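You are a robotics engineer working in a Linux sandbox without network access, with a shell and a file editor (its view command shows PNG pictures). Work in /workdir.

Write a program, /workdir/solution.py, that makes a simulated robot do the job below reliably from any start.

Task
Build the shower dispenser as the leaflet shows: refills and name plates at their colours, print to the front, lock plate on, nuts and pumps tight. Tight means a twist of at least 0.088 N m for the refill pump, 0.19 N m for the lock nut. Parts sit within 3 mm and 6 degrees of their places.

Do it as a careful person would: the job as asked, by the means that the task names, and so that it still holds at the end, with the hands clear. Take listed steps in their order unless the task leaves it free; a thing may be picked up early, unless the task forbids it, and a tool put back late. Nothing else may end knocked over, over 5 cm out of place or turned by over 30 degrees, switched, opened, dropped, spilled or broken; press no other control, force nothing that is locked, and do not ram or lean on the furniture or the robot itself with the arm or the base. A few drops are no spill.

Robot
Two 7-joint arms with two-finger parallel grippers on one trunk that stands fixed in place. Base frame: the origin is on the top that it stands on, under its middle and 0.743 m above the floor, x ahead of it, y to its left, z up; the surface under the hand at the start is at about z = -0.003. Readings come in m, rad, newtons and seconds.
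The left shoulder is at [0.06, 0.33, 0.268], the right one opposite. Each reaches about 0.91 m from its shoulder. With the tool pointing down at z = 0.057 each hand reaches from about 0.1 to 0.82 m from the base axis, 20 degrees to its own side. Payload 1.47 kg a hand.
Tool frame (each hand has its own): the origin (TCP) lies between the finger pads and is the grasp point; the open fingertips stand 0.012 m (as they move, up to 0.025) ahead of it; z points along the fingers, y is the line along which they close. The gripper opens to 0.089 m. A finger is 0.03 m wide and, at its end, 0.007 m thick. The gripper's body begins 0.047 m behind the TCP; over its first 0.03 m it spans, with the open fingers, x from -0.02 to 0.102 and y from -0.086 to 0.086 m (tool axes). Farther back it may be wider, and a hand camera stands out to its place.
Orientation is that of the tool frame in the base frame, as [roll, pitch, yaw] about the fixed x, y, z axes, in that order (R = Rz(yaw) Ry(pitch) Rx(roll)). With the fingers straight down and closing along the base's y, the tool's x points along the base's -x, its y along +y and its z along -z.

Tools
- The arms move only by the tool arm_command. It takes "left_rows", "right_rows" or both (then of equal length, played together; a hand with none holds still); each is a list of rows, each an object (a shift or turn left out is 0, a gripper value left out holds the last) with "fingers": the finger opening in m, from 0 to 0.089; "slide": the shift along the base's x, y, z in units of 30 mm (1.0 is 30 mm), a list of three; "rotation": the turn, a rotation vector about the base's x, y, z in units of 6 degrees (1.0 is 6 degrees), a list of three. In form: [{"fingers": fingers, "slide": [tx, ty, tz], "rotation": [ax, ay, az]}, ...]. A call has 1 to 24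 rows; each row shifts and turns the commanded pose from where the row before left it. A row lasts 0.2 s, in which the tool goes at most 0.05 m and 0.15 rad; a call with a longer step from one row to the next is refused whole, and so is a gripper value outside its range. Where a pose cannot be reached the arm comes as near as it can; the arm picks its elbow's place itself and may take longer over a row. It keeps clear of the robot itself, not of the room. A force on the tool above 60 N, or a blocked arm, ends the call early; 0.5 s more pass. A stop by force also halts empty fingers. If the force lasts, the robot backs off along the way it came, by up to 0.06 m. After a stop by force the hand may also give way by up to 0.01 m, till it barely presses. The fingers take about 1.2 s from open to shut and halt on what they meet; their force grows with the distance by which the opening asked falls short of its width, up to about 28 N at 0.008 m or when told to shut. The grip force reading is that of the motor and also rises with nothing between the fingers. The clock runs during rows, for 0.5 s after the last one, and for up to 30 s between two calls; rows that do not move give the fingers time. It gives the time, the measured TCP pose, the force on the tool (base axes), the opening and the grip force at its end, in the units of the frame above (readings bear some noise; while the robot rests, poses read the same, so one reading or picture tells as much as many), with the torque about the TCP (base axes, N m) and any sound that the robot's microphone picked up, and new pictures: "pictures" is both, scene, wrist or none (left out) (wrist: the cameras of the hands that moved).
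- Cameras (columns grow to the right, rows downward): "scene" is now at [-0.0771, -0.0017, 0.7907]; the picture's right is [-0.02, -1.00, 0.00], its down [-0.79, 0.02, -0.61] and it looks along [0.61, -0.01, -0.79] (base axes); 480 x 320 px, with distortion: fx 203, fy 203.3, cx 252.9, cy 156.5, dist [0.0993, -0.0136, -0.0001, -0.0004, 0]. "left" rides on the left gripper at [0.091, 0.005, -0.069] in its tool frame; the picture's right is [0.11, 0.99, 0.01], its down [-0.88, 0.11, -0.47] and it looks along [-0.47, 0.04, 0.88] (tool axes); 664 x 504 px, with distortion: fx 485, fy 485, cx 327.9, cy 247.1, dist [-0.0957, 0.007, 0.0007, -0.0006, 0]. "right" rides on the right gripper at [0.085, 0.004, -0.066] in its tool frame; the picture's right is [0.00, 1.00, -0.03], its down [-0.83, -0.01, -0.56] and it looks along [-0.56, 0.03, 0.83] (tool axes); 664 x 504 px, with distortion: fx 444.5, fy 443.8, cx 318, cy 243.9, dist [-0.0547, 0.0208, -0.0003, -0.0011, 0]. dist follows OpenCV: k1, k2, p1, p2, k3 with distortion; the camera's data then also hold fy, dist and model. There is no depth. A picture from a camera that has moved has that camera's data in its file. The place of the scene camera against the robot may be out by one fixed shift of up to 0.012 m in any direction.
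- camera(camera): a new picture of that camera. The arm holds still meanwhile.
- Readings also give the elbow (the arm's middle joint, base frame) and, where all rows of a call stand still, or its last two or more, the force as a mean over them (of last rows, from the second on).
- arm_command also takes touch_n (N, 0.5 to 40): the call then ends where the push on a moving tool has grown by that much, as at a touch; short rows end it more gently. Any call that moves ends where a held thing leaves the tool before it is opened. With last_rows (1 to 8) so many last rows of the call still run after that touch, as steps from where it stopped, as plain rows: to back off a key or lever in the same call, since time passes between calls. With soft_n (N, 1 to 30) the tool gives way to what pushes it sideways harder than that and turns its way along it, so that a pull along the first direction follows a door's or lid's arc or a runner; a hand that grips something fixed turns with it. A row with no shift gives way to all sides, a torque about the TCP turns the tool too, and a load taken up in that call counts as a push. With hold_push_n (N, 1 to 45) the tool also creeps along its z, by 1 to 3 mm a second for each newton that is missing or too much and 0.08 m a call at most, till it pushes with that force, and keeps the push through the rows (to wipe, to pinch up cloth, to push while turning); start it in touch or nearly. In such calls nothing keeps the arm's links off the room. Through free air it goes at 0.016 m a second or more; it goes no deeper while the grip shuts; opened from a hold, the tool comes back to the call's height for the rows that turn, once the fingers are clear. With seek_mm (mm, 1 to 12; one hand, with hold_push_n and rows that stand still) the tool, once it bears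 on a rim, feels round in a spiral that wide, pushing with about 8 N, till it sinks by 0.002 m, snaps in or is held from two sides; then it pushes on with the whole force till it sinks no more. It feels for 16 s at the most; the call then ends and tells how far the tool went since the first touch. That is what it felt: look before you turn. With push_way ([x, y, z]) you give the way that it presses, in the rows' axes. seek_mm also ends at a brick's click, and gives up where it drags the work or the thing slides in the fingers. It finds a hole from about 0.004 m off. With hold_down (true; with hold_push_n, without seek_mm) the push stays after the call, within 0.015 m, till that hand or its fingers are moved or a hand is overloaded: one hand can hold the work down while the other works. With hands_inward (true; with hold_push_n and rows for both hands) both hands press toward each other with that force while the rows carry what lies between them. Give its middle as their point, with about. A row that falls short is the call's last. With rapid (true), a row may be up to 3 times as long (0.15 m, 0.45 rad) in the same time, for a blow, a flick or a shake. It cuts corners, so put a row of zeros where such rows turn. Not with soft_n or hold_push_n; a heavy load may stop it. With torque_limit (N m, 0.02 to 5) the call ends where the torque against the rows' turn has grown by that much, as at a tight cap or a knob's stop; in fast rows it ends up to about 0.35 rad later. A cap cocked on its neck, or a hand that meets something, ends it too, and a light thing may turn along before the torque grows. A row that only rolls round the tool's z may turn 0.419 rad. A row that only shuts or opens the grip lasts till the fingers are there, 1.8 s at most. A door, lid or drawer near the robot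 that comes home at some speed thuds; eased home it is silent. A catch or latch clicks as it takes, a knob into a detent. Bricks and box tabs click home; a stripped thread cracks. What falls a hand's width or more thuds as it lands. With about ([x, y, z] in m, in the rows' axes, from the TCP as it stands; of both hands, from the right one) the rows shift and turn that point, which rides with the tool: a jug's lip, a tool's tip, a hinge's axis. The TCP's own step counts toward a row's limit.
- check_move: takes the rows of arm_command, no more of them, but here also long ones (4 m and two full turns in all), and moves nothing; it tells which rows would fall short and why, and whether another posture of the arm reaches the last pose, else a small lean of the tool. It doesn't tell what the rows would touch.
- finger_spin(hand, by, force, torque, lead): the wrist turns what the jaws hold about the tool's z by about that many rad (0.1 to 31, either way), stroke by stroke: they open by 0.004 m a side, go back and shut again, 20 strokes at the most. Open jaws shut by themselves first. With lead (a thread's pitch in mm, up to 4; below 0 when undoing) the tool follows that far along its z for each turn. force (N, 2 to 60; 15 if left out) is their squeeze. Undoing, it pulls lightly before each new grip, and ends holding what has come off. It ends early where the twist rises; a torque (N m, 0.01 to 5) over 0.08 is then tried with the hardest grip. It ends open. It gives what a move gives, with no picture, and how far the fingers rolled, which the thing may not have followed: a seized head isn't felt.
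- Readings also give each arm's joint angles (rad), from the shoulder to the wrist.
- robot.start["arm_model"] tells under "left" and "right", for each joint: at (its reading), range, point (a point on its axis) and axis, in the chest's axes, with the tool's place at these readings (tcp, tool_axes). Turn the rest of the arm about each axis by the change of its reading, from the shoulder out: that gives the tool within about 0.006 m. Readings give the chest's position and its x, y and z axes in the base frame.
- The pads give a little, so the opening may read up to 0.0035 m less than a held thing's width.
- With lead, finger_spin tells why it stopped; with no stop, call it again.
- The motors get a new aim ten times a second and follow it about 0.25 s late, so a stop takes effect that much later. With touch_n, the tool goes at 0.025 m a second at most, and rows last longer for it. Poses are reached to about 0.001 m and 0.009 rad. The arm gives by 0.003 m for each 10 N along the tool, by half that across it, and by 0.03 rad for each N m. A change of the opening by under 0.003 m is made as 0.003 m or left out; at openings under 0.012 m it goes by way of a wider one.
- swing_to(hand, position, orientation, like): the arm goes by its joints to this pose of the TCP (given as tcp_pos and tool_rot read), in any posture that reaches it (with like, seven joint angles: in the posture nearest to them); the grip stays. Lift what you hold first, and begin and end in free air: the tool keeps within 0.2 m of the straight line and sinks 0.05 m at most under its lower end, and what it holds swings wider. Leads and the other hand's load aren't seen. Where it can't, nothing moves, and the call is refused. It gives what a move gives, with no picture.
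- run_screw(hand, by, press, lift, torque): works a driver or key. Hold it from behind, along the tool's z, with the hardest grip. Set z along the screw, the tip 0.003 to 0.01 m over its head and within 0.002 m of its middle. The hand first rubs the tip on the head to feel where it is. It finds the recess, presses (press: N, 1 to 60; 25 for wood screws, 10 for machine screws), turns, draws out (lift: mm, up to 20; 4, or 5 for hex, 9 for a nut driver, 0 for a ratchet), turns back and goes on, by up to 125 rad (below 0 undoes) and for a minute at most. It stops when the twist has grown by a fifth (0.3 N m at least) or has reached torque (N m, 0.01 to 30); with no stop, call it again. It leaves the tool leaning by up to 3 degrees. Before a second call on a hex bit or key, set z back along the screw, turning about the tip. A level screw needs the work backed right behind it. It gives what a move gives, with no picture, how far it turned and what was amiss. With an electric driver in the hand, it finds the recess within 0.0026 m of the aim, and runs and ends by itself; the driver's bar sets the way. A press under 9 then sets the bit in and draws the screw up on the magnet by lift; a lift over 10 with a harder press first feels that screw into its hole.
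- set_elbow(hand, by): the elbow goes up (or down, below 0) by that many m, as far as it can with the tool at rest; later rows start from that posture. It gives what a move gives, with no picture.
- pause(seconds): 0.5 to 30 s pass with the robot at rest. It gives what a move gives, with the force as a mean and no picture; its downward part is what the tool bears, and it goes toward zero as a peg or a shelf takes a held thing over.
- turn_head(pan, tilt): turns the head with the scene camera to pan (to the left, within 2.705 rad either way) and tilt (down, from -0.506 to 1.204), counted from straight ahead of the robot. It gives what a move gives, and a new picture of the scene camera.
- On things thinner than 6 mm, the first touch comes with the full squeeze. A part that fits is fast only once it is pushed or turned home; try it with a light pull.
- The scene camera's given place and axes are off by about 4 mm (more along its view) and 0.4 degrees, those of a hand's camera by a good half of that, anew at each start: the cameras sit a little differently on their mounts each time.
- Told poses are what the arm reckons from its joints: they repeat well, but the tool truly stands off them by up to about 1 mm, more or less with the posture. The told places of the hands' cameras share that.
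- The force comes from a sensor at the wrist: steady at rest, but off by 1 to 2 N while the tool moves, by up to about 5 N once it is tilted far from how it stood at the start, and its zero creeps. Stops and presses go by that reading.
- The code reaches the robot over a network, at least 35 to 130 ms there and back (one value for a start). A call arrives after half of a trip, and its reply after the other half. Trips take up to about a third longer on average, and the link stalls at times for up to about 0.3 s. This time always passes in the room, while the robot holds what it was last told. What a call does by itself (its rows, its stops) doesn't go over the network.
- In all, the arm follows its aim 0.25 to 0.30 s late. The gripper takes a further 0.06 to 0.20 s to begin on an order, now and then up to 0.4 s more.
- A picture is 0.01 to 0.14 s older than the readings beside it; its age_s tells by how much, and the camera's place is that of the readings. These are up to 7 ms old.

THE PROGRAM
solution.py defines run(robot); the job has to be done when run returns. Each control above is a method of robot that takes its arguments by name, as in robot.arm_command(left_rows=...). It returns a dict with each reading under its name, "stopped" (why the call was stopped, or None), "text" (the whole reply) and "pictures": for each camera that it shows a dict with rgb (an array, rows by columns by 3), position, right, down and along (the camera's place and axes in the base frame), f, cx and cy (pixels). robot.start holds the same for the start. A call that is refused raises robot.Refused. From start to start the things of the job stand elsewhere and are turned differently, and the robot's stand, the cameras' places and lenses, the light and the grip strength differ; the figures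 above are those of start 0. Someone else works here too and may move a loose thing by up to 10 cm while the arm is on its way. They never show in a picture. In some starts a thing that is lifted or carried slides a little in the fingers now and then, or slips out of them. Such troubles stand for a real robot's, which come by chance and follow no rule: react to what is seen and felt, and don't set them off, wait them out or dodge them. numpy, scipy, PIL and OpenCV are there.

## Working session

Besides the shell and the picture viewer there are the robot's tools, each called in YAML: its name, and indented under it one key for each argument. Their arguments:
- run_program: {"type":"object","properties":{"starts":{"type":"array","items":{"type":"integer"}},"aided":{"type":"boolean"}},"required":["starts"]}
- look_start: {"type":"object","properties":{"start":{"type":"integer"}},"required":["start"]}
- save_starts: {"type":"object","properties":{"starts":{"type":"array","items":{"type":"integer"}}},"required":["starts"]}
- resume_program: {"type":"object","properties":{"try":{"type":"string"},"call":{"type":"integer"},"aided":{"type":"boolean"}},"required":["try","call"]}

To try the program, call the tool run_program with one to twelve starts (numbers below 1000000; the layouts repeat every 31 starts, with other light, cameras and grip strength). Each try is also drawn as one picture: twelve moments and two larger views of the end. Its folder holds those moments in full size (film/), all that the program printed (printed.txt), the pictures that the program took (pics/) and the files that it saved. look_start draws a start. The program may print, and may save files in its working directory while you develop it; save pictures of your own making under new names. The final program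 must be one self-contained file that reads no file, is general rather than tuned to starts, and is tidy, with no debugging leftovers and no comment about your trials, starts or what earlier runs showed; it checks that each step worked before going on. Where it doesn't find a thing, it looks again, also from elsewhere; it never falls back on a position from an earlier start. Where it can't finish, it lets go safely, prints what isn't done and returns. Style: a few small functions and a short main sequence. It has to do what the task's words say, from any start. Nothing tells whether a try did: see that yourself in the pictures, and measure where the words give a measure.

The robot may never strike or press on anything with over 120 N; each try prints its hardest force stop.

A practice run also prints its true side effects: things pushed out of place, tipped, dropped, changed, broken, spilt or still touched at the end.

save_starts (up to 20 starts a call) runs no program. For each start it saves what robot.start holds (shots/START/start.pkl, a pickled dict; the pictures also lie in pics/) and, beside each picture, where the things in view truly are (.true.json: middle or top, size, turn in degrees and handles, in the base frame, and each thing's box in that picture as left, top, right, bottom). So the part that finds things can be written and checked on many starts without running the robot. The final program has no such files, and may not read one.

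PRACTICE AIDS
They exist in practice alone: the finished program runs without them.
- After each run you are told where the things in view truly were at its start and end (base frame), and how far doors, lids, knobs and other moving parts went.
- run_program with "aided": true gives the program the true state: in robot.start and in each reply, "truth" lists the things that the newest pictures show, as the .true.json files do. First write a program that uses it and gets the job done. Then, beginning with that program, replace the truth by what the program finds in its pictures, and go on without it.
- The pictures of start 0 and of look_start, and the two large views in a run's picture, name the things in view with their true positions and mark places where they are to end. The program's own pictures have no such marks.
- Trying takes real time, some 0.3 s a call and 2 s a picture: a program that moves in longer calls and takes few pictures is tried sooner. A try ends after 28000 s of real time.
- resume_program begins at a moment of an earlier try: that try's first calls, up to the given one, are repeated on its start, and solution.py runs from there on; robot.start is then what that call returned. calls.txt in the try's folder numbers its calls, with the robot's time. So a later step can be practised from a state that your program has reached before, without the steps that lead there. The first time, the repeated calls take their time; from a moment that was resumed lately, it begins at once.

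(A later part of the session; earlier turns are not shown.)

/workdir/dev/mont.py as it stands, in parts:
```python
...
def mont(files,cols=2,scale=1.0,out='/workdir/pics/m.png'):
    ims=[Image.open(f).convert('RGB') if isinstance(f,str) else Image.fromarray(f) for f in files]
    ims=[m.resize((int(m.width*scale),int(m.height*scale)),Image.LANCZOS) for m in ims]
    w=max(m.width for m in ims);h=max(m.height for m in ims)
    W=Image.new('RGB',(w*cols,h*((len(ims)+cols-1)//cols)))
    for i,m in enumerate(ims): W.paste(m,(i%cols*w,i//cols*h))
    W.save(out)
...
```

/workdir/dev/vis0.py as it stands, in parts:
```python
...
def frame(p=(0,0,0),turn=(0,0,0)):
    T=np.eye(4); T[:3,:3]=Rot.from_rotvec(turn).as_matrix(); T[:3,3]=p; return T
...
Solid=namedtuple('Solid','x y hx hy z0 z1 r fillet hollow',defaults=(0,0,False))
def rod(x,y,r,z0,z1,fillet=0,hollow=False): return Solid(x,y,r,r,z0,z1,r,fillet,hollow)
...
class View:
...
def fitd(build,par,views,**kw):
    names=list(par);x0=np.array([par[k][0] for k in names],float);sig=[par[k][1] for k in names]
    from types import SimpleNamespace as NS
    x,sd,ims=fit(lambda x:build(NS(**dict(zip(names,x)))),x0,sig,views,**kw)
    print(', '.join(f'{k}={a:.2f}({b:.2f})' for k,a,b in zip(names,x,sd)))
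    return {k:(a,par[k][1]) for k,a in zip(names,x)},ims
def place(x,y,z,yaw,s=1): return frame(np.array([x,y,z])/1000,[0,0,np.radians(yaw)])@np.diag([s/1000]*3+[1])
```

run_program:
  starts: [0,31]
  aided: true

```text
start 0: the program ran to its end; ended at 81 s after 74 calls; force stops 0; side effects: none; picture: runs/007_start0/film.png
truly, at the start (base frame, m): dispenser stand middle [0.497, 0.024, 0.064], turned -102.0 degrees; shampoo refill middle [0.453, -0.269, 0.06], turned 56.0 degrees; shampoo plate middle [0.529, -0.191, 0.016], turned -89.0 degrees; conditioner refill middle [0.539, -0.302, 0.06], turned -58.0 degrees; conditioner plate middle [0.475, -0.184, 0.016], turned 89.0 degrees; body wash refill middle [0.375, -0.295, 0.06], turned 3.0 degrees; body wash plate middle [0.368, -0.192, 0.016], turned -91.0 degrees; lock plate middle [0.533, 0.33, 0.015], turned -13.0 degrees; lock nut middle [0.553, 0.265, 0.008], turned 67.0 degrees; lock nut middle [0.49, 0.285, 0.008], turned 121.0 degrees; refill pump middle [0.629, 0.214, 0.049], turned 78.0 degrees; refill pump middle [0.545, 0.209, 0.049], turned 118.0 degrees; refill pump middle [0.462, 0.204, 0.049], turned 112.0 degrees; shower dispenser leaflet middle [0.198, 0.042, 0.129], turned 85.0 degrees; bottle tray middle [0.467, -0.236, 0.004], turned 92.0 degrees; pump tray middle [0.538, 0.267, 0.031], turned 93.0 degrees
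truly, at the end (base frame, m): dispenser stand middle [0.497, 0.024, 0.064], turned -102.0 degrees; shampoo refill middle [0.453, -0.269, 0.06], turned 56.0 degrees; shampoo plate middle [0.529, -0.191, 0.016], turned -89.0 degrees; conditioner refill middle [0.539, -0.302, 0.06], turned -58.0 degrees; conditioner plate middle [0.475, -0.184, 0.016], turned 89.0 degrees; body wash refill middle [0.375, -0.295, 0.06], turned 3.0 degrees; body wash plate middle [0.368, -0.192, 0.016], turned -91.0 degrees; lock plate middle [0.533, 0.33, 0.015], turned -13.0 degrees; lock nut middle [0.553, 0.265, 0.008], turned 67.0 degrees; lock nut middle [0.49, 0.285, 0.008], turned 121.0 degrees; refill pump middle [0.629, 0.214, 0.049], turned 78.0 degrees; refill pump middle [0.545, 0.209, 0.049], turned 118.0 degrees; refill pump middle [0.462, 0.204, 0.049], turned 112.0 degrees; bottle tray middle [0.467, -0.236, 0.004], turned 92.0 degrees; pump tray middle [0.538, 0.267, 0.031], turned 93.0 degrees; shower dispenser leaflet middle [0.198, 0.042, 0.129], turned 85.0 degrees
.5
      [ 0.  -0.7  1.2] [-0.08 -0.05 -0.02]
      [ 0.  -0.7  1.2] [-0.08 -0.05 -0.02]
left at [0.4872 0.0389 0.2432] err [0.1 0.2 0.7] [ 0.15  0.16 -0.09] [1.457, 0.276, -0.887, 1.768, 0.047, 1.236, 1.792] 37.8
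      [0.2 0.1 0.6] [0.11 0.05 0.11]
      [0.2 0.1 0.7] [0.11 0.05 0.11]
left at [0.4504 0.35   0.3012] err [0.4 0.  1.2] [0.28 0.17 0.14] [1.213, -0.644, -0.89, 2.157, -0.66, 1.466, 1.74] 42.4
right at [0.4436 0.0219 0.2023] err [-0.2  0.8  0.6] [ 0.11  0.1  -0.23] [2.833, -0.452, -1.925, 1.861, -0.466, 1.157, -1.899] 45.2
      [-0.   0.5  0.4] [ 0.09 -0.02 -0.11]
      [0.1 0.5 0.4] [ 0.09 -0.02 -0.11]
right at [0.491 0.015 0.212] err [-0.1  0.4  0.1] [ 0.11 -0.19 -0.07] [2.901, -0.688, -2.051, 1.534, -0.267, 1.365, -1.778] 49.3
      [-0.1  0.2 -0. ] [ 0.17 -0.09 -0.07]
      [-0.1  0.2 -0. ] [ 0.17 -0.09 -0.07]
right at [0.4465 0.0909 0.223 ] err [ 15.3 -24.2  -3. ] [-5.5  -5.23 -7.45] [3.06, -0.977, -1.623, 1.492, -0.991, 1.618, -0.833] 53.4
      [ 15.1 -24.5  -3.3] [-5.43 -5.33 -7.55]
      [ 15.1 -24.5  -3.4] [-5.4  -5.38 -7.54]
right at [0.5006 0.0322 0.2551] err [ 14.6 -24.3  -3.3] [-7.4   1.25 -7.48] [2.557, -1.079, -1.435, 1.778, -0.908, 1.23, -0.497] 57.4
      [ 15.2 -24.9  -3.1] [-7.3   1.49 -7.3 ]
      [ 15.2 -24.8  -3.1] [-7.29  1.37 -7.39]
right at [0.5608 0.0637 0.2191] err [-16.6 -42.7  16.7] [-17.14   8.28 -24.19] [3.058, -1.176, -1.56, 1.196, -1.136, 1.66, 0.017] 61.7
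      [-16.4 -43.2  16.8] [-17.08   8.35 -24.31]
      [-16.3 -43.2  16.8] [-17.18   8.21 -24.29]
right at [ 0.5399 -0.0188  0.2179] err [-16.3 -43.7  16.2] [  2.33  17.19 -25.28] [2.588, -0.984, -1.491, 1.847, -1.271, 1.381, 1.096] 66.1
      [-16.  -43.7  16.6] [  2.33  16.97 -25.35]
      [-16.  -43.6  16.6] [  2.33  16.97 -25.35]
right at [ 0.4848 -0.0056  0.277 ] err [-15.8 -43.8  16. ] [ 13.01  15.06 -23.37] [2.464, -0.737, -1.295, 2.135, -1.477, 1.377, 1.386] 70.0
      [-15.8 -43.5  15.9] [ 12.93  14.9  -23.51]
      [-15.8 -43.5  15.9] [ 12.93  14.9  -23.51]
right at [ 0.5404 -0.0653  0.2435] err [-15.9 -43.1  16.9] [ 12.27  11.79 -25.19] [2.599, -0.845, -1.525, 1.758, -1.136, 1.545, 1.644] 74.2
      [-15.7 -43.5  16.8] [ 12.34  11.89 -25.24]
      [-15.6 -43.5  16.8] [ 12.34  11.89 -25.24]
right at [ 0.5042 -0.0586  0.2535] err [-16.2 -44.   17. ] [ 17.54   0.12 -24.84] [2.902, -0.707, -1.749, 1.592, -1.016, 1.789, 2.143] 78.1
      [-16.3 -43.8  16.9] [ 1.748e+01  1.000e-02 -2.505e+01]
      [-16.3 -43.8  16.9] [ 1.748e+01  1.000e-02 -2.505e+01]

start 31: the program ran to its end; ended at 85 s after 74 calls; force stops 0; side effects: none; picture: runs/007_start31/film.png
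truly, at the start (base frame, m): dispenser stand middle [0.497, 0.024, 0.064], turned -102.0 degrees; shampoo refill middle [0.453, -0.269, 0.06], turned 56.0 degrees; shampoo plate middle [0.529, -0.191, 0.016], turned -89.0 degrees; conditioner refill middle [0.539, -0.302, 0.06], turned -58.0 degrees; conditioner plate middle [0.476, -0.184, 0.016], turned 90.0 degrees; body wash refill middle [0.375, -0.295, 0.06], turned 3.0 degrees; body wash plate middle [0.368, -0.192, 0.016], turned -91.0 degrees; lock plate middle [0.533, 0.33, 0.015], turned -13.0 degrees; lock nut middle [0.553, 0.265, 0.008], turned 67.0 degrees; lock nut middle [0.49, 0.285, 0.008], turned 121.0 degrees; refill pump middle [0.629, 0.214, 0.049], turned 78.0 degrees; refill pump middle [0.545, 0.209, 0.049], turned 118.0 degrees; refill pump middle [0.462, 0.204, 0.049], turned 112.0 degrees; bottle tray middle [0.467, -0.236, 0.004], turned 92.0 degrees; pump tray middle [0.538, 0.267, 0.031], turned 93.0 degrees; shower dispenser leaflet middle [0.198, 0.042, 0.129], turned 85.0 degrees
truly, at the end (base frame, m): dispenser stand middle [0.497, 0.024, 0.064], turned -102.0 degrees; shampoo refill middle [0.453, -0.269, 0.06], turned 56.0 degrees; shampoo plate middle [0.529, -0.191, 0.016], turned -89.0 degrees; conditioner refill middle [0.539, -0.302, 0.06], turned -58.0 degrees; conditioner plate middle [0.476, -0.184, 0.016], turned 90.0 degrees; body wash plate middle [0.368, -0.192, 0.016], turned -91.0 degrees; lock plate middle [0.533, 0.33, 0.015], turned -13.0 degrees; lock nut middle [0.553, 0.265, 0.008], turned 67.0 degrees; lock nut middle [0.49, 0.285, 0.008], turned 121.0 degrees; refill pump middle [0.629, 0.214, 0.049], turned 78.0 degrees; refill pump middle [0.545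, 0.209, 0.049], turned 118.0 degrees; refill pump middle [0.462, 0.204, 0.049], turned 112.0 degrees; pump tray middle [0.538, 0.267, 0.031], turned 93.0 degrees; bottle tray middle [0.467, -0.236, 0.004], turned 92.0 degrees; shower dispenser leaflet middle [0.198, 0.042, 0.129], turned 85.0 degrees
0.1  -0.08] [1.536, 0.644, -1.339, 1.662, 0.646, 1.36, 0.623] 36.1
      [-0.5  0.8 -0.1] [ 0.33  0.06 -0.02]
      [-0.5  0.7 -0.1] [ 0.33  0.06 -0.02]
left at [0.495  0.0436 0.2433] err [0.5 1.3 0.4] [-0.16  0.15  0.12] [1.778, 0.826, -1.56, 1.712, 0.656, 1.426, 1.353] 40.4
      [0.3 0.5 0.3] [-0.07  0.06  0.33]
      [0.3 0.6 0.2] [-0.07  0.06  0.33]
left at [0.4497 0.3518 0.2995] err [-0.3  1.8 -0.5] [ 0.26  0.12 -0.04] [1.953, 0.705, -2.208, 2.189, 0.435, 1.318, 0.777] 45.0
right at [0.4558 0.0319 0.2035] err [-0.   0.4  1.8] [-0.    0.18  0.  ] [1.227, 0.274, -0.539, 1.813, 0.154, 1.094, -2.335] 48.5
      [-0.   0.4  1.6] [-0.    0.18 -0.11]
      [-0.   0.4  1.6] [-0.    0.18 -0.11]
right at [0.5056 0.0206 0.2091] err [ 0.2 -0.   0.6] [-0.2   0.25 -0.18] [0.92, 0.525, -0.506, 1.443, 0.536, 1.461, -2.299] 53.1
      [ 0.2 -0.1  0.6] [-0.2   0.25 -0.18]
      [ 0.2 -0.1  0.5] [-0.2   0.25 -0.18]
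right at [0.448  0.1137 0.2294] err [-0.6  0.9  0.9] [-0.02  0.09 -0.11] [1.403, 0.55, -0.672, 1.41, 0.168, 1.335, -1.34] 57.5
      [-0.4  0.8  0.4] [-0.13  0.16  0.04]
      [-0.4  0.8  0.4] [-0.13  0.16  0.04]
right at [0.4997 0.0471 0.256 ] err [-0.2  1.3 -0.1] [-0.13 -0.2  -0.18] [1.299, 0.312, -0.768, 1.705, 0.494, 1.112, -1.203] 61.6
      [0.6 0.8 0.4] [-0.01 -0.09 -0.15]
      [0.6 0.8 0.4] [-0.01 -0.09 -0.15]
right at [0.5627 0.0816 0.2165] err [-15.4  -8.2  11. ] [ -5.71   2.61 -10.06] [0.838, 1.08, -0.668, 0.463, 0.569, 1.847, -0.326] 66.1
      [-15.4  -8.2  10.9] [ -5.79   2.53 -10.1 ]
      [-15.4  -8.2  10.9] [ -5.79   2.53 -10.1 ]
right at [0.5279 0.0062 0.2127] err [-16.   -8.7  11. ] [  1.     5.6  -10.14] [1.564, 0.604, -1.164, 1.682, 0.543, 1.157, 0.316] 70.6
      [-15.8  -8.4  11.2] [  1.05   5.6  -10.37]
      [-15.8  -8.4  11.2] [  1.05   5.6  -10.37]
right at [0.4719 0.0179 0.2686] err [-15.8  -8.8  11.7] [ 5.35  4.89 -9.35] [2.286, 0.656, -1.658, 2.046, 0.326, 0.812, 0.574] 74.4
      [-15.7  -8.6  11.2] [ 5.48  4.64 -9.28]
      [-15.7  -8.7  11. ] [ 5.48  4.64 -9.28]
right at [ 0.5233 -0.0313  0.238 ] err [-16.   -8.7  11.1] [  4.32   3.31 -10.14] [1.627, 0.642, -1.33, 1.669, 0.557, 1.299, 0.906] 78.9
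      [-16.1  -8.6  11.2] [  4.23   3.39 -10.26]
      [-16.1  -8.5  11.2] [  4.23   3.39 -10.26]
right at [ 0.4905 -0.0156  0.2458] err [-15.1  -9.   10.8] [  5.8   -0.65 -10.12] [1.717, 0.822, -1.445, 1.567, 0.546, 1.491, 1.475] 82.7
      [-16.2  -8.4  11. ] [  5.92  -0.67 -10.22]
      [-16.2  -8.4  11. ] [  5.92  -0.67 -10.22]
```

```bash
ls /workdir/runs
```

```text
002_start1
004_start0
005_start0
006_start0
007_start0
007_start31
```

```bash
cd /workdir; cat > dev/truth.py <<'E'
import json,numpy as np
def truth(s):
    seen={}
    for c in ['scene','left','right']:
        for t in json.load(open(f'/workdir/shots/{s%31}/pics/000_{c}.true.json'))['things']:
            seen[(t['name'],tuple(t['centre']))]=t
    T={}
    for t in seen.values(): T.setdefault(t['name'],[]).append(t)
    return T
E
cat > /tmp/a.py <<'E'
import sys; sys.path.insert(0,'/workdir/dev')
from truth import *
L=np.array([.06,.33]);R=np.array([.06,-.33])
f=lambda p:'%d/%d'%(np.linalg.norm(p[:2]-L)*100,np.linalg.norm(p[:2]-R)*100)
for s in range(31):
    T=truth(s);st=T['dispenser stand'][0];k=st['size'][0]/.222;a=np.radians(st['yaw'])
    ex=np.array([np.cos(a),np.sin(a)]);ey=np.array([-ex[1],ex[0]]);c=np.array(st['centre'][:2])+ey*.0135*k
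    print(s,'%.2f'%k,st['yaw'],'posts',*[f(c+ex*i*.097*k) for i in(-1,1)],'necks',*[f(c+ex*i*.056*k) for i in(-1,0,1)],'slots',*[f(c+ex*i*.056*k-ey*.053*k) for i in(-1,1)],'| nuts',*[f(np.array(t['centre'])) for t in T['lock nut']],'pumps',*[f(np.array(t['centre'])) for t in T['refill pump']],'lock',f(np.array(T['lock plate'][0]['centre'])),[n for n in T if n.split()[-1] not in('stand','refill','plate','nut','pump','leaflet','tray')])
E
python3 /tmp/a.py
```

```text
0 1.00 -102.0 posts 51/64 58/50 necks 52/61 54/57 56/52 slots 47/58 52/49 | nuts 49/77 43/75 pumps 58/78 49/72 42/66 lock 47/81 []
1 1.03 -89.0 posts 52/63 63/52 necks 54/60 57/57 60/54 slots 49/56 56/49 | nuts 51/79 40/70 pumps 56/79 49/72 42/65 lock 44/79 []
2 1.06 176.0 posts 72/59 57/41 necks 69/55 64/50 60/45 slots 66/58 56/48 | nuts 51/72 43/66 pumps 57/69 49/63 40/58 lock 47/75 []
3 0.95 169.0 posts 74/65 58/50 necks 71/61 66/57 61/53 slots 69/64 59/56 | nuts 51/72 44/68 pumps 57/73 50/68 42/62 lock 47/76 []
4 1.00 -81.0 posts 56/58 70/52 necks 59/56 63/54 67/53 slots 55/51 64/48 | nuts 52/72 46/67 pumps 59/75 51/68 44/62 lock 46/76 []
5 0.96 -110.0 posts 56/58 63/44 necks 57/55 59/51 61/47 slots 52/52 56/43 | nuts 46/69 40/67 pumps 54/70 46/64 39/59 lock 42/73 []
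6 0.95 30.0 posts 51/47 59/65 necks 53/51 55/56 57/61 slots 57/50 61/61 | nuts 53/79 43/74 pumps 58/80 50/75 42/70 lock 50/85 []
7 1.05 3.0 posts 45/54 63/70 necks 49/57 54/62 59/67 slots 52/54 62/64 | nuts 55/85 44/79 pumps 57/83 49/78 40/74 lock 50/89 []
8 1.02 -169.0 posts 66/67 53/48 necks 63/63 59/57 55/52 slots 60/65 51/55 | nuts 43/75 35/72 pumps 50/73 41/68 33/63 lock 41/79 []
9 0.97 164.0 posts 62/63 44/52 necks 58/60 53/57 48/54 slots 57/64 46/58 | nuts 51/81 44/82 pumps 52/78 43/73 37/75 lock 50/88 []
10 1.06 54.0 posts 57/48 58/67 necks 57/52 56/57 57/63 slots 62/54 63/65 | nuts 47/76 40/69 pumps 55/79 47/71 40/64 lock 41/79 []
11 1.06 168.0 posts 70/70 51/55 necks 66/66 61/62 55/58 slots 65/70 53/62 | nuts 56/79 49/75 pumps 61/78 53/72 44/67 lock 52/83 []
12 0.95 -33.0 posts 51/44 69/53 necks 55/46 60/48 65/51 slots 56/41 66/47 | nuts 50/70 43/67 pumps 58/72 51/66 44/60 lock 46/74 []
13 1.04 123.0 posts 55/55 36/59 necks 51/55 45/56 40/58 slots 53/60 43/63 | nuts 46/84 40/83 pumps 48/79 42/77 34/75 lock 46/89 []
14 1.06 -21.0 posts 47/55 67/66 necks 51/57 57/60 63/64 slots 52/52 64/59 | nuts 44/74 34/69 pumps 52/74 43/68 35/63 lock 41/78 []
15 1.06 46.0 posts 51/47 55/67 necks 51/51 52/57 53/63 slots 57/52 59/64 | nuts 52/84 45/77 pumps 59/87 51/78 44/70 lock 46/85 ['yellow t-shirt']
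16 0.95 119.0 posts 55/48 38/53 necks 51/48 46/49 41/51 slots 53/53 43/56 | nuts 47/79 41/76 pumps 50/74 39/71 34/70 lock 44/83 []
17 1.06 -3.0 posts 46/47 63/63 necks 49/50 54/54 59/59 slots 53/46 62/56 | nuts 51/77 41/72 pumps 57/78 49/72 40/67 lock 48/82 []
18 0.95 168.0 posts 76/64 60/49 necks 72/61 68/56 63/52 slots 70/64 61/55 | nuts 48/71 46/67 pumps 57/72 50/66 43/60 lock 46/74 []
19 1.04 -133.0 posts 59/69 55/49 necks 57/65 56/59 55/53 slots 52/64 50/52 | nuts 46/81 37/76 pumps 51/79 42/75 34/70 lock 43/86 []
20 1.01 -86.0 posts 47/67 58/55 necks 49/64 52/60 55/57 slots 44/60 51/53 | nuts 53/86 45/81 pumps 56/84 48/78 39/73 lock 47/88 []
21 0.98 104.0 posts 68/56 54/62 necks 65/57 60/58 56/60 slots 68/62 60/65 | nuts 48/78 40/70 pumps 52/75 44/70 36/65 lock 43/79 []
22 0.95 -11.0 posts 50/44 65/57 necks 53/46 57/50 62/54 slots 56/43 64/51 | nuts 47/69 41/69 pumps 52/65 44/63 36/62 lock 46/74 []
23 1.06 -145.0 posts 65/68 59/47 necks 63/64 61/58 60/52 slots 58/63 54/52 | nuts 49/74 42/70 pumps 55/74 47/69 38/65 lock 47/82 []
24 1.06 102.0 posts 54/52 40/64 necks 50/54 46/57 42/61 slots 54/59 47/65 | nuts 47/81 40/82 pumps 50/77 42/76 34/75 lock 48/89 []
25 1.01 7.0 posts 43/42 56/58 necks 45/45 49/50 53/55 slots 50/42 57/52 | nuts 46/75 43/72 pumps 51/73 46/70 37/65 lock 45/81 []
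26 1.03 161.0 posts 71/67 52/54 necks 67/64 61/60 56/56 slots 66/68 55/61 | nuts 51/81 43/73 pumps 59/80 51/74 43/67 lock 48/83 []
27 1.04 -29.0 posts 42/58 63/64 necks 47/59 52/60 58/63 slots 47/53 59/58 | nuts 49/77 40/73 pumps 54/76 45/72 37/68 lock 47/83 []
28 0.96 51.0 posts 63/39 61/56 necks 62/42 61/47 61/52 slots 67/45 66/54 | nuts 53/71 43/66 pumps 58/70 50/64 43/58 lock 46/73 []
29 0.96 149.0 posts 71/56 52/47 necks 67/54 62/51 56/48 slots 66/58 55/53 | nuts 50/69 44/66 pumps 57/71 50/65 43/58 lock 44/72 []
30 1.06 16.0 posts 56/47 68/67 necks 58/51 61/57 65/63 slots 63/50 69/62 | nuts 49/74 42/73 pumps 56/74 47/69 38/64 lock 47/80 []
```

```bash
cd /workdir; head -30 runs/007_start0/printed.txt | cut -c1-150; cat > dev/cal1.py <<'E'
import sys; sys.path.insert(0,'/workdir/dev')
from vis0 import *; from mont import mont
run,hand,fsig=sys.argv[1],sys.argv[2],float(sys.argv[3])
L=pickle.load(open(f'/workdir/runs/{run}/log.pkl','rb'))
V=[View(r['pictures'][h],h) for t,h,r in L if h==hand]
f0,fy0=V[0].c['f'],V[0].c['fy']
def build(p):
    sh=[Solid(0,p.by,p.bx,p.bw,0,p.bh,2,2)]
    for k in (-1,0,1):
        sh+=[Solid(k*p.pitch,0,p.po,p.po,p.bh,p.ph),Solid(k*p.pitch,0,p.pi,p.pi,p.bh,p.ph,hollow=True),
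             Solid(k*p.pitch,p.sy,p.sox,p.soy,p.bh,p.sh),Solid(k*p.pitch,p.sy,p.six,p.siy,p.bh,p.sh,hollow=True)]
    for k in (-1,1): sh+=[rod(k*p.post,0,p.pr,p.bh,p.shoulder),rod(k*p.post,0,p.sr,p.shoulder,p.top,0.8)]
    for v in V: v.c['f']=f0*(1+p.f/100); v.c['fy']=fy0*(1+p.f/100)
    return [(sh,place(p.x,p.y,p.z,p.yaw))],{hand:frame(np.array([p.cx,p.cy,p.cz])/1000,np.radians([p.ca,p.cb,p.cc]))}
par=dict(x=(509.5,5),y=(21.2,5),z=(-3,3),yaw=(-101.6,2),cx=(0,5),cy=(0,5),cz=(0,5),ca=(0,.3),cb=(0,.3),cc=(0,.3),f=(0,fsig),
 by=(-13.7,2),bx=(110.8,2),bw=(53.8,2),bh=(9,2),pitch=(56,2),po=(26.3,2),pi=(23.5,2),ph=(29,3),sy=(-53.2,2),sox=(25.2,2),soy=(6,2),six=(22.2,2),siy=(3,2),sh=(21,3),post=(97.5,2),pr=(6.7,2),shoulder=(110,3),sr=(4,1),top=(133,2))
few={k:(v if k in('x','y','z','yaw') or k[0]=='c' else (v[0],0.002)) for k,v in par.items()}
r,ims=fitd(build,few,V,reaches=(12,8,6,4))
r={k:(r[k][0],par[k][1]) for k in par}
r,ims=fitd(build,r,V,reaches=(6,4,3,2,2))
mont(ims,3,0.7)
E
export OMP_NUM_THREADS=1 OPENBLAS_NUM_THREADS=1
for r in 007_start0 007_start31; do for h in left right; do (python3 dev/cal1.py $r $h 1 | tail -2 > /tmp/o_$r$h) & done; wait; done; tail /tmp/o_007*
```

```text
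right at [ 0.4197 -0.3501  0.3002] err [-0.3 -0.1  0.2] [-0.24  0.    0.06] [1.342, -0.925, -0.932, 2.169, -0.696, 1.623, -2.527] 1.4
left at [0.4709 0.0124 0.2115] err [ 0.1 -0.6 -0.1] [ 0.04  0.05 -0.17] [0.801, 0.18, -0.154, 1.871, 0.03, 1.093, -2.677] 3.4
      [-0.4 -0.2  0.3] [ 0.03 -0.01 -0.11]
      [-0.4 -0.   0.3] [ 0.03 -0.01 -0.11]
left at [0.53   0.018  0.2123] err [-0.5 -0.2  0.6] [ 0.12 -0.08  0.17] [0.611, 0.543, -0.187, 1.34, 0.344, 1.525, -2.419] 7.5
      [-0.4  0.1  0.3] [ 0.22 -0.04  0.13]
      [-0.4  0.1  0.3] [ 0.22 -0.04  0.13]
left at [ 0.4735 -0.0578  0.2449] err [-0.2 -0.5  0.9] [ 0.08  0.19 -0.39] [1.093, 0.375, -0.337, 1.527, -0.051, 1.3, -1.299] 12.1
      [-0.1 -0.4  1. ] [ 0.08  0.19 -0.27]
      [-0.1 -0.4  0.9] [ 0.08  0.19 -0.27]
left at [0.5169 0.0257 0.2629] err [-1.  -0.4  0.8] [ 0.01 -0.02  0.08] [0.88, 0.159, -0.407, 1.805, 0.333, 1.089, -1.23] 16.2
      [-0.7 -0.4  0.6] [-0.1   0.03 -0.11]
      [-0.7 -0.4  0.7] [-0.1   0.03 -0.11]
left at [ 0.5675 -0.0312  0.2212] err [-0.6 -0.6 -0.2] [ 0.05 -0.07 -0.35] [0.764, 1.0, -0.414, 0.55, 0.264, 1.878, -0.332] 20.8
      [-0.4 -0.3 -0. ] [ 0.12 -0.16 -0.26]
      [-0.4 -0.3 -0.1] [ 0.12 -0.16 -0.26]
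left at [0.5287 0.0338 0.2118] err [-0.8 -0.1  0.2] [-0.05 -0.11 -0.2 ] [1.154, 0.37, -0.693, 1.703, 0.255, 1.162, 0.185] 25.1
      [-0.4  0.2  0.5] [-0.11 -0.09 -0.2 ]
      [-0.4  0.2  0.6] [-0.11 -0.09 -0.2 ]
left at [0.4665 0.0487 0.2592] err [-0.9 -0.5  0.5] [ 0.2   0.06 -0.11] [1.337, -0.236, -0.642, 2.281, -0.52, 0.714, 0.815] 28.9
      [-0.  -0.6  0.8] [ 0.05 -0.15 -0.16]
      [-0.  -0.6  0.7] [ 0.05 -0.15 -0.16]
left at [0.527  0.0585 0.2392] err [ 0.1 -0.8  1.1] [-0.12 -0.2  -0.02] [1.216, 0.312, -0.794, 1.716, 0.236, 1.216, 0.888] 33.5
      [ 0.  -0.7  1.2] [-0.08 -0.05 -0.02]
      [ 0.  -0.7  1.2] [-0.08 -0.05 -0.02]
left at [0.4872 0.0389 0.2432] err [0.1 0.2 0.7] [ 0.15  0.16 -0.09] [1.457, 0.276, -0.887, 1.768, 0.047, 1.236, 1.792] 37.8
      [0.2 0.1 0.6] [0.11 0.05 0.11]
      [0.2 0.1 0.7] [0.11 0.05 0.11]
left at [0.4504 0.35   0.3012] err [0.4 0.  1.2] [0.28 0.17 0.14] [1.213, -0.644, -0.89, 2.157, -0.66, 1.466, 1.74] 42.4
right at [0.4436 0.0219 0.2023] err [-0.2  0.8  0.6] [ 0.11  0.1  -0.23] [2.833, -0.452, -1.925, 1.861, -0.466, 1.157, -1.899] 45.2
==> /tmp/o_007_start0left <==
inliers 0.84 med 0.27
x=509.36(0.03), y=21.21(0.02), z=0.14(0.25), yaw=-100.90(0.05), cx=-2.31(0.13), cy=1.09(0.12), cz=-6.66(0.65), ca=0.13(0.02), cb=-0.05(0.02), cc=-0.74(0.05), f=-0.20(0.16), by=-13.89(0.05), bx=110.84(0.27), bw=53.85(0.14), bh=9.86(0.26), pitch=56.03(0.14), po=26.29(0.07), pi=23.47(0.06), ph=29.83(0.23), sy=-53.26(0.13), sox=25.13(0.08), soy=6.01(0.03), six=22.22(0.13), siy=2.98(0.03), sh=21.80(0.23), post=97.43(0.23), pr=6.72(0.03), shoulder=108.97(0.35), sr=3.98(0.04), top=129.27(0.40)

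==> /tmp/o_007_start0right <==
inliers 0.84 med 0.22
x=509.68(0.03), y=21.08(0.03), z=0.99(0.33), yaw=-101.57(0.03), cx=-1.29(0.13), cy=-0.09(0.13), cz=1.09(0.46), ca=-0.21(0.02), cb=0.05(0.02), cc=-0.11(0.03), f=0.45(0.15), by=-14.05(0.04), bx=110.44(0.11), bw=53.89(0.07), bh=9.17(0.36), pitch=55.93(0.05), po=26.25(0.03), pi=23.42(0.03), ph=28.68(0.33), sy=-53.08(0.05), sox=25.12(0.06), soy=6.01(0.03), six=22.10(0.11), siy=2.93(0.03), sh=20.75(0.33), post=97.27(0.08), pr=6.75(0.02), shoulder=107.96(0.36), sr=3.91(0.04), top=132.14(0.54)

==> /tmp/o_007_start31left <==
inliers 0.83 med 0.25
x=510.06(0.03), y=20.11(0.02), z=-0.21(0.27), yaw=-101.55(0.06), cx=-1.77(0.13), cy=-0.56(0.13), cz=2.58(0.65), ca=-0.45(0.02), cb=0.40(0.03), cc=-0.20(0.05), f=-0.12(0.16), by=-13.90(0.05), bx=111.40(0.29), bw=54.17(0.14), bh=10.42(0.27), pitch=56.38(0.14), po=26.53(0.07), pi=23.55(0.06), ph=30.02(0.24), sy=-53.50(0.14), sox=25.38(0.08), soy=6.12(0.03), six=22.23(0.13), siy=2.89(0.03), sh=22.05(0.24), post=98.14(0.24), pr=6.75(0.03), shoulder=109.53(0.36), sr=3.88(0.05), top=134.19(0.53)

==> /tmp/o_007_start31right <==
inliers 0.83 med 0.23
x=509.68(0.03), y=20.75(0.02), z=0.94(0.35), yaw=-101.53(0.05), cx=-3.06(0.14), cy=1.15(0.15), cz=-4.33(0.60), ca=0.12(0.03), cb=0.03(0.03), cc=0.00(0.05), f=0.38(0.17), by=-13.63(0.05), bx=110.39(0.18), bw=53.41(0.10), bh=9.48(0.40), pitch=55.80(0.09), po=26.24(0.05), pi=23.32(0.04), ph=29.26(0.34), sy=-52.94(0.09), sox=25.14(0.07), soy=6.05(0.03), six=21.99(0.14), siy=2.81(0.04), sh=21.30(0.34), post=97.10(0.15), pr=6.69(0.03), shoulder=108.32(0.40), sr=3.81(0.06), top=128.98(0.43)
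```

```bash
cd /workdir; cat > dev/cal2.py <<'E'
import sys; sys.path.insert(0,'/workdir/dev')
from vis0 import *; from mont import mont
STAND=[Solid(0,-13.9,110.8,53.9,3.3,13,2,2)]
for k in (-1,0,1):
    STAND+=[Solid(k*56,0,26.3,26.3,13,32.8),Solid(k*56,0,23.4,23.4,13,32.8,hollow=True),Solid(k*56,-53.2,25.15,6,13,24.8),Solid(k*56,-53.2,22.15,2.95,13,24.8,hollow=True)]
for k in (-1,1): STAND+=[rod(k*97.4,0,6.73,13,112.1),rod(k*97.4,0,3.95,112.1,133,1)]
if __name__=='__main__':
  run,hand=sys.argv[1],sys.argv[2]
  L=pickle.load(open(f'/workdir/runs/{run}/log.pkl','rb'))
  V=[View(r['pictures'][h],h) for t,h,r in L if h==hand]
  def build(p):
    return [(STAND,place(p.x,p.y,p.z,p.yaw,1+p.s/100))],{hand:frame(np.array([p.cx,p.cy,p.cz])/1000,np.radians([p.ca,p.cb,p.cc]))}
  par=dict(x=(509.5,5),y=(21.2,5),z=(-3,3),yaw=(-101.6,2),s=(0,3),cx=(0,3),cy=(0,3),cz=(0,5),ca=(0,.3),cb=(0,.3),cc=(0,.3))
  r,ims=fitd(build,par,V,reaches=(12,8,6,4,4,3,3,2,2))
  for v in V:
    q={k:(a,b if k in('x','y','z','yaw') else 1e-4) for k,(a,b) in r.items()}
    fitd(build,q,[v],reaches=(6,4,3,2))
E
export OMP_NUM_THREADS=1 OPENBLAS_NUM_THREADS=1
for r in 007_start0 007_start31; do for h in left right; do (python3 dev/cal2.py $r $h | paste - - | awk 'NR==1{print;next}{print substr($0,1,90)}' > /tmp/o_$r$h) & done; wait; done; tail /tmp/o_007*
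```

```text
==> /tmp/o_007_start0left <==
inliers 0.84 med 0.28	x=509.31(0.03), y=21.22(0.02), z=-2.64(0.15), yaw=-100.93(0.05), s=-0.32(0.23), cx=-2.27(0.13), cy=1.18(0.11), cz=-6.26(0.65), ca=0.15(0.02), cb=-0.05(0.02), cc=-0.71(0.05)
inliers 0.85 med 0.28	x=509.39(0.05), y=21.21(0.04), z=-3.16(0.11), yaw=-100.90(0.03), s=-
inliers 0.87 med 0.24	x=509.43(0.03), y=21.01(0.04), z=-2.54(0.14), yaw=-100.97(0.02), s=-
inliers 0.84 med 0.23	x=509.36(0.05), y=21.59(0.10), z=-3.19(0.17), yaw=-100.92(0.03), s=-
inliers 0.82 med 0.17	x=509.26(0.03), y=21.19(0.06), z=-2.57(0.18), yaw=-101.00(0.03), s=-
inliers 0.86 med 0.22	x=509.34(0.07), y=21.11(0.06), z=-2.47(0.11), yaw=-100.93(0.03), s=-
inliers 0.85 med 0.26	x=509.35(0.05), y=21.21(0.04), z=-2.59(0.11), yaw=-100.92(0.03), s=-
inliers 0.86 med 0.2	x=509.40(0.03), y=21.49(0.05), z=-2.56(0.18), yaw=-100.95(0.03), s=-0
inliers 0.78 med 0.24	x=509.17(0.06), y=21.16(0.05), z=-2.49(0.15), yaw=-100.89(0.03), s=-
inliers 0.87 med 0.21	x=509.45(0.04), y=21.26(0.05), z=-2.89(0.16), yaw=-100.90(0.03), s=-

==> /tmp/o_007_start0right <==
inliers 0.85 med 0.23	x=509.69(0.03), y=21.11(0.03), z=-3.03(0.10), yaw=-101.58(0.03), s=-0.11(0.08), cx=-1.41(0.11), cy=0.09(0.11), cz=2.13(0.22), ca=-0.18(0.02), cb=0.08(0.02), cc=-0.09(0.03)
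inliers 0.82 med 0.24	x=509.76(0.06), y=21.03(0.04), z=-3.16(0.12), yaw=-101.59(0.03), s=-
inliers 0.88 med 0.18	x=509.65(0.03), y=21.09(0.04), z=-3.20(0.12), yaw=-101.60(0.02), s=-
inliers 0.88 med 0.2	x=509.83(0.06), y=21.09(0.06), z=-3.37(0.13), yaw=-101.59(0.03), s=-0
inliers 0.89 med 0.14	x=509.79(0.03), y=21.19(0.06), z=-2.84(0.19), yaw=-101.56(0.03), s=-
inliers 0.81 med 0.22	x=509.71(0.06), y=21.17(0.05), z=-2.98(0.13), yaw=-101.55(0.03), s=-
inliers 0.86 med 0.2	x=509.52(0.05), y=21.00(0.04), z=-3.01(0.13), yaw=-101.58(0.03), s=-0
inliers 0.82 med 0.18	x=509.71(0.03), y=21.21(0.05), z=-2.84(0.20), yaw=-101.59(0.03), s=-
inliers 0.85 med 0.19	x=509.69(0.06), y=21.09(0.06), z=-2.89(0.17), yaw=-101.60(0.04), s=-
inliers 0.83 med 0.19	x=510.00(0.05), y=20.85(0.06), z=-2.28(0.18), yaw=-101.63(0.04), s=-

==> /tmp/o_007_start31left <==
inliers 0.84 med 0.27	x=510.09(0.03), y=20.10(0.02), z=-3.22(0.16), yaw=-101.53(0.06), s=0.73(0.24), cx=-1.65(0.13), cy=-0.22(0.10), cz=2.06(0.63), ca=-0.38(0.02), cb=0.38(0.03), cc=-0.22(0.05)
inliers 0.84 med 0.27	x=510.16(0.05), y=20.14(0.04), z=-3.07(0.11), yaw=-101.51(0.03), s=0
inliers 0.86 med 0.24	x=510.07(0.03), y=20.21(0.04), z=-2.94(0.14), yaw=-101.56(0.02), s=0
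inliers 0.81 med 0.2	x=510.31(0.05), y=20.42(0.10), z=-3.96(0.17), yaw=-101.47(0.03), s=0.
inliers 0.84 med 0.24	x=510.10(0.04), y=19.98(0.06), z=-3.04(0.19), yaw=-101.54(0.03), s=0
inliers 0.86 med 0.29	x=510.12(0.07), y=20.09(0.06), z=-3.32(0.12), yaw=-101.53(0.04), s=0
inliers 0.85 med 0.23	x=510.09(0.05), y=19.97(0.04), z=-3.08(0.10), yaw=-101.55(0.03), s=0
inliers 0.86 med 0.24	x=510.04(0.04), y=19.93(0.05), z=-3.26(0.18), yaw=-101.53(0.03), s=0
inliers 0.78 med 0.22	x=510.09(0.07), y=20.24(0.05), z=-3.26(0.14), yaw=-101.52(0.03), s=0
inliers 0.86 med 0.17	x=510.01(0.04), y=20.31(0.05), z=-3.40(0.16), yaw=-101.54(0.03), s=0

==> /tmp/o_007_start31right <==
inliers 0.83 med 0.24	x=509.69(0.03), y=20.75(0.02), z=-2.51(0.13), yaw=-101.51(0.05), s=-0.33(0.15), cx=-3.05(0.14), cy=1.19(0.12), cz=-3.31(0.42), ca=0.13(0.02), cb=0.03(0.03), cc=-0.02(0.05)
inliers 0.77 med 0.25	x=509.85(0.07), y=20.69(0.04), z=-2.52(0.13), yaw=-101.50(0.04), s=-
inliers 0.81 med 0.17	x=509.56(0.04), y=20.75(0.05), z=-2.62(0.16), yaw=-101.50(0.03), s=-
inliers 0.85 med 0.24	x=509.90(0.08), y=20.86(0.10), z=-2.84(0.17), yaw=-101.54(0.04), s=-
inliers 0.87 med 0.2	x=509.71(0.04), y=20.96(0.07), z=-2.39(0.21), yaw=-101.51(0.04), s=-0
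inliers 0.78 med 0.2	x=509.66(0.09), y=20.54(0.08), z=-2.62(0.16), yaw=-101.49(0.04), s=-0
inliers 0.85 med 0.17	x=509.69(0.06), y=20.74(0.05), z=-2.48(0.13), yaw=-101.49(0.03), s=-
inliers 0.84 med 0.18	x=509.49(0.04), y=20.73(0.06), z=-2.02(0.24), yaw=-101.49(0.03), s=-
inliers 0.84 med 0.19	x=509.70(0.07), y=20.81(0.07), z=-2.55(0.19), yaw=-101.55(0.04), s=-
inliers 0.91 med 0.21	x=509.89(0.04), y=20.63(0.06), z=-2.44(0.17), yaw=-101.53(0.04), s=-
```

```bash
cd /workdir; cat > /tmp/a.py <<'E'
import sys; sys.path.insert(0,'/workdir/dev')
from cal2 import *
L=pickle.load(open(f'/workdir/runs/007_start0/log.pkl','rb'))
V=[View(r['pictures'][h],h) for t,h,r in L if h=='left']
L=pickle.load(open('/workdir/runs/006_start0/log.pkl','rb'))
W=[View(r['pictures'][h],h) for t,h,r in L]
def build(p):
    return [(STAND,place(p.x,p.y,p.z,p.yaw,1+p.s/100))],{'left':frame(np.array([p.cx,p.cy,p.cz])/1000,np.radians([p.ca,p.cb,p.cc]))}
par=dict(x=(509.5,5),y=(21.2,5),z=(-3,3),yaw=(-101.58,0.001),s=(0,.001),cx=(-1,3),cy=(2,3),cz=(-7,5),ca=(0.3,.3),cb=(-0.3,.3),cc=(0,.3))
r,ims=fitd(build,par,V+[W[6],W[10],W[11]],reaches=(4,3,2,2))
from types import SimpleNamespace as NS
FIX=build(NS(**{k:v[0] for k,v in r.items()}))[1]
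FIX['right']=frame(np.array([-1.41,.09,2.13])/1000,np.radians([-.18,.08,-.09]))
pickle.dump(FIX,open('/workdir/dev/fix0.pkl','wb'))
def build(p):
    sh=[Solid(0,0,p.h,p.h,0,p.top,p.r,p.r*.999),rod(0,0,p.nr,p.top,p.nt),rod(0,0,p.ir,p.top,p.nt,hollow=True)]
    return [(sh,place(p.x,p.y,p.z,p.yaw)),(sh,place(p.x2,p.y2,p.z,p.yaw2)),(sh,place(p.x3,p.y3,p.z,p.yaw3))],FIX
par=dict(x=(453,2),y=(-269,2),z=(1,1),yaw=(56,2),x2=(539,2),y2=(-302,2),yaw2=(-58,2),x3=(375,2),y3=(-295,2),yaw3=(3,2),h=(22.5,2),top=(99,3),r=(4,1),nr=(11.5,1),nt=(117,2),ir=(7,1))
r,ims=fitd(build,par,W[:6],reaches=(6,4,3,2,2),show=500)
def build(p):
    sh=[Solid(0,0,p.hx,p.hy,0,p.top,0.6,0.59)]
    return [(sh,place(p.x,p.y,p.z,p.yaw)),(sh,place(p.x2,p.y2,p.z,p.yaw2)),(sh,place(p.x3,p.y3,p.z,p.yaw3))],FIX
par=dict(x=(529,2),y=(-191,2),z=(1,1),yaw=(-89,2),x2=(475,2),y2=(-184,2),yaw2=(89,2),x3=(368,2),y3=(-192,2),yaw3=(-91,2),hx=(21.5,2),top=(31,3),hy=(2.3,1))
r,ims2=fitd(build,par,W[:5],reaches=(6,4,3,2,2),show=500)
def build(p):
    sh=[rod(0,0,p.r,0,p.top),rod(0,0,p.ir,0,p.top,hollow=True)]
    lp=[Solid(0,0,p.hx,p.hy,0,p.t)]+[rod(k*p.pitch,0,p.hr,0,p.t,hollow=True) for k in(-1,0,1)]+[rod(k*p.post,0,p.sr,0,p.t,hollow=True) for k in(-1,1)]
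    return [(sh,place(p.x,p.y,p.z,0)),(sh,place(p.x2,p.y2,p.z,0)),(lp,place(p.x3,p.y3,p.z3,p.yaw3))],FIX
par=dict(x=(553,2),y=(265,2),z=(1,0.3),x2=(490,2),y2=(285,2),x3=(533,2),y3=(330,2),z3=(12,1),yaw3=(-13,2),r=(13,2),top=(14.5,3),ir=(4.3,1),hx=(110,1),hy=(19.5,1),t=(5,1),pitch=(56,1),hr=(13,1),post=(97.4,1),sr=(4.7,1))
r,ims3=fitd(build,par,[W[7],W[9]],reaches=(6,4,3,2,2),show=500)
def build(p):
    sh=[rod(0,0,p.tr,1,p.c0),rod(0,0,p.cr,p.c0,p.c1),rod(0,0,p.c2r,p.c1,p.c2),rod(0,0,p.sr,p.c2,p.h0),rod(0,0,p.hr,p.h0,p.h1,0.8),Solid(0,-p.nl/2,p.nr,p.nl/2,p.nz-p.nr,p.nz+p.nr,1.5,1.49)]
    return [(sh,place(p.x,p.y,0,p.yaw)),(sh,place(p.x2,p.y2,0,p.yaw2)),(sh,place(p.x3,p.y3,0,p.yaw3))],FIX
par=dict(x=(629,2),y=(214,2),yaw=(78,2),x2=(545,2),y2=(209,2),yaw2=(118,2),x3=(462,2),y3=(204,2),yaw3=(112,2),tr=(9,1),c0=(56,2),c1=(68,2),c2=(73,2),cr=(15,1),c2r=(14.5,1),sr=(4,1),h0=(85,2),h1=(94,1),hr=(10,1),nl=(22,1),nr=(2.5,1),nz=(89,1))
for k in ('','2','3'):
    a=np.radians(par['yaw'+k][0]); par['x'+k]=(par['x'+k][0]-3.5*np.sin(a),2); par['y'+k]=(par['y'+k][0]+3.5*np.cos(a),2)
r,ims4=fitd(build,par,[W[7],W[8]],reaches=(8,6,4,3,2,2),show=700)
mont([ims[2],ims[3],ims2[4],ims3[1]]+ims4,2)
E
python3 /tmp/a.py
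```

```text
inliers 0.82 med 0.31
x=509.29(0.01), y=21.10(0.01), z=-2.83(0.05), yaw=-101.58(0.00), s=0.00(0.00), cx=-1.74(0.08), cy=1.44(0.07), cz=-7.18(0.06), ca=0.19(0.01), cb=-0.19(0.02), cc=-0.09(0.01)
inliers 0.68 med 0.38
x=452.60(0.04), y=-269.03(0.04), z=1.00(0.16), yaw=57.23(0.23), x2=538.78(0.04), y2=-301.43(0.05), yaw2=-56.75(0.25), x3=374.82(0.05), y3=-295.23(0.06), yaw3=4.60(0.25), h=22.44(0.06), top=98.11(0.19), r=5.02(0.24), nr=11.77(0.03), nt=116.88(0.17), ir=7.65(0.05)
inliers 0.88 med 0.27
x=528.23(0.06), y=-190.31(0.09), z=0.86(0.21), yaw=-88.65(0.25), x2=475.04(0.07), y2=-184.20(0.09), yaw2=89.50(0.30), x3=367.50(0.09), y3=-192.11(0.12), yaw3=-90.90(0.31), hx=21.42(0.06), top=31.11(0.32), hy=2.39(0.08)
inliers 0.86 med 0.23
x=553.21(0.08), y=264.70(0.07), z=1.00(0.29), x2=489.74(0.07), y2=285.09(0.07), x3=532.24(0.05), y3=331.10(0.06), z3=11.15(0.22), yaw3=-12.63(0.03), r=12.63(0.04), top=13.26(0.35), ir=4.78(0.07), hx=110.72(0.10), hy=19.49(0.04), t=5.06(0.20), pitch=56.36(0.07), hr=13.36(0.04), post=97.99(0.12), sr=4.82(0.07)
inliers 0.63 med 0.56
x=625.10(0.06), y=214.33(0.06), yaw=77.69(0.88), x2=541.74(0.05), y2=207.14(0.06), yaw2=118.12(0.67), x3=458.22(0.05), y3=203.02(0.08), yaw3=110.78(0.68), tr=10.75(0.05), c0=54.31(0.11), c1=69.65(0.07), c2=70.71(0.06), cr=15.26(0.05), c2r=14.16(0.05), sr=4.09(0.09), h0=83.61(0.12), h1=94.02(0.11), hr=10.63(0.07), nl=21.94(0.25), nr=2.52(0.07), nz=89.63(0.12)
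```

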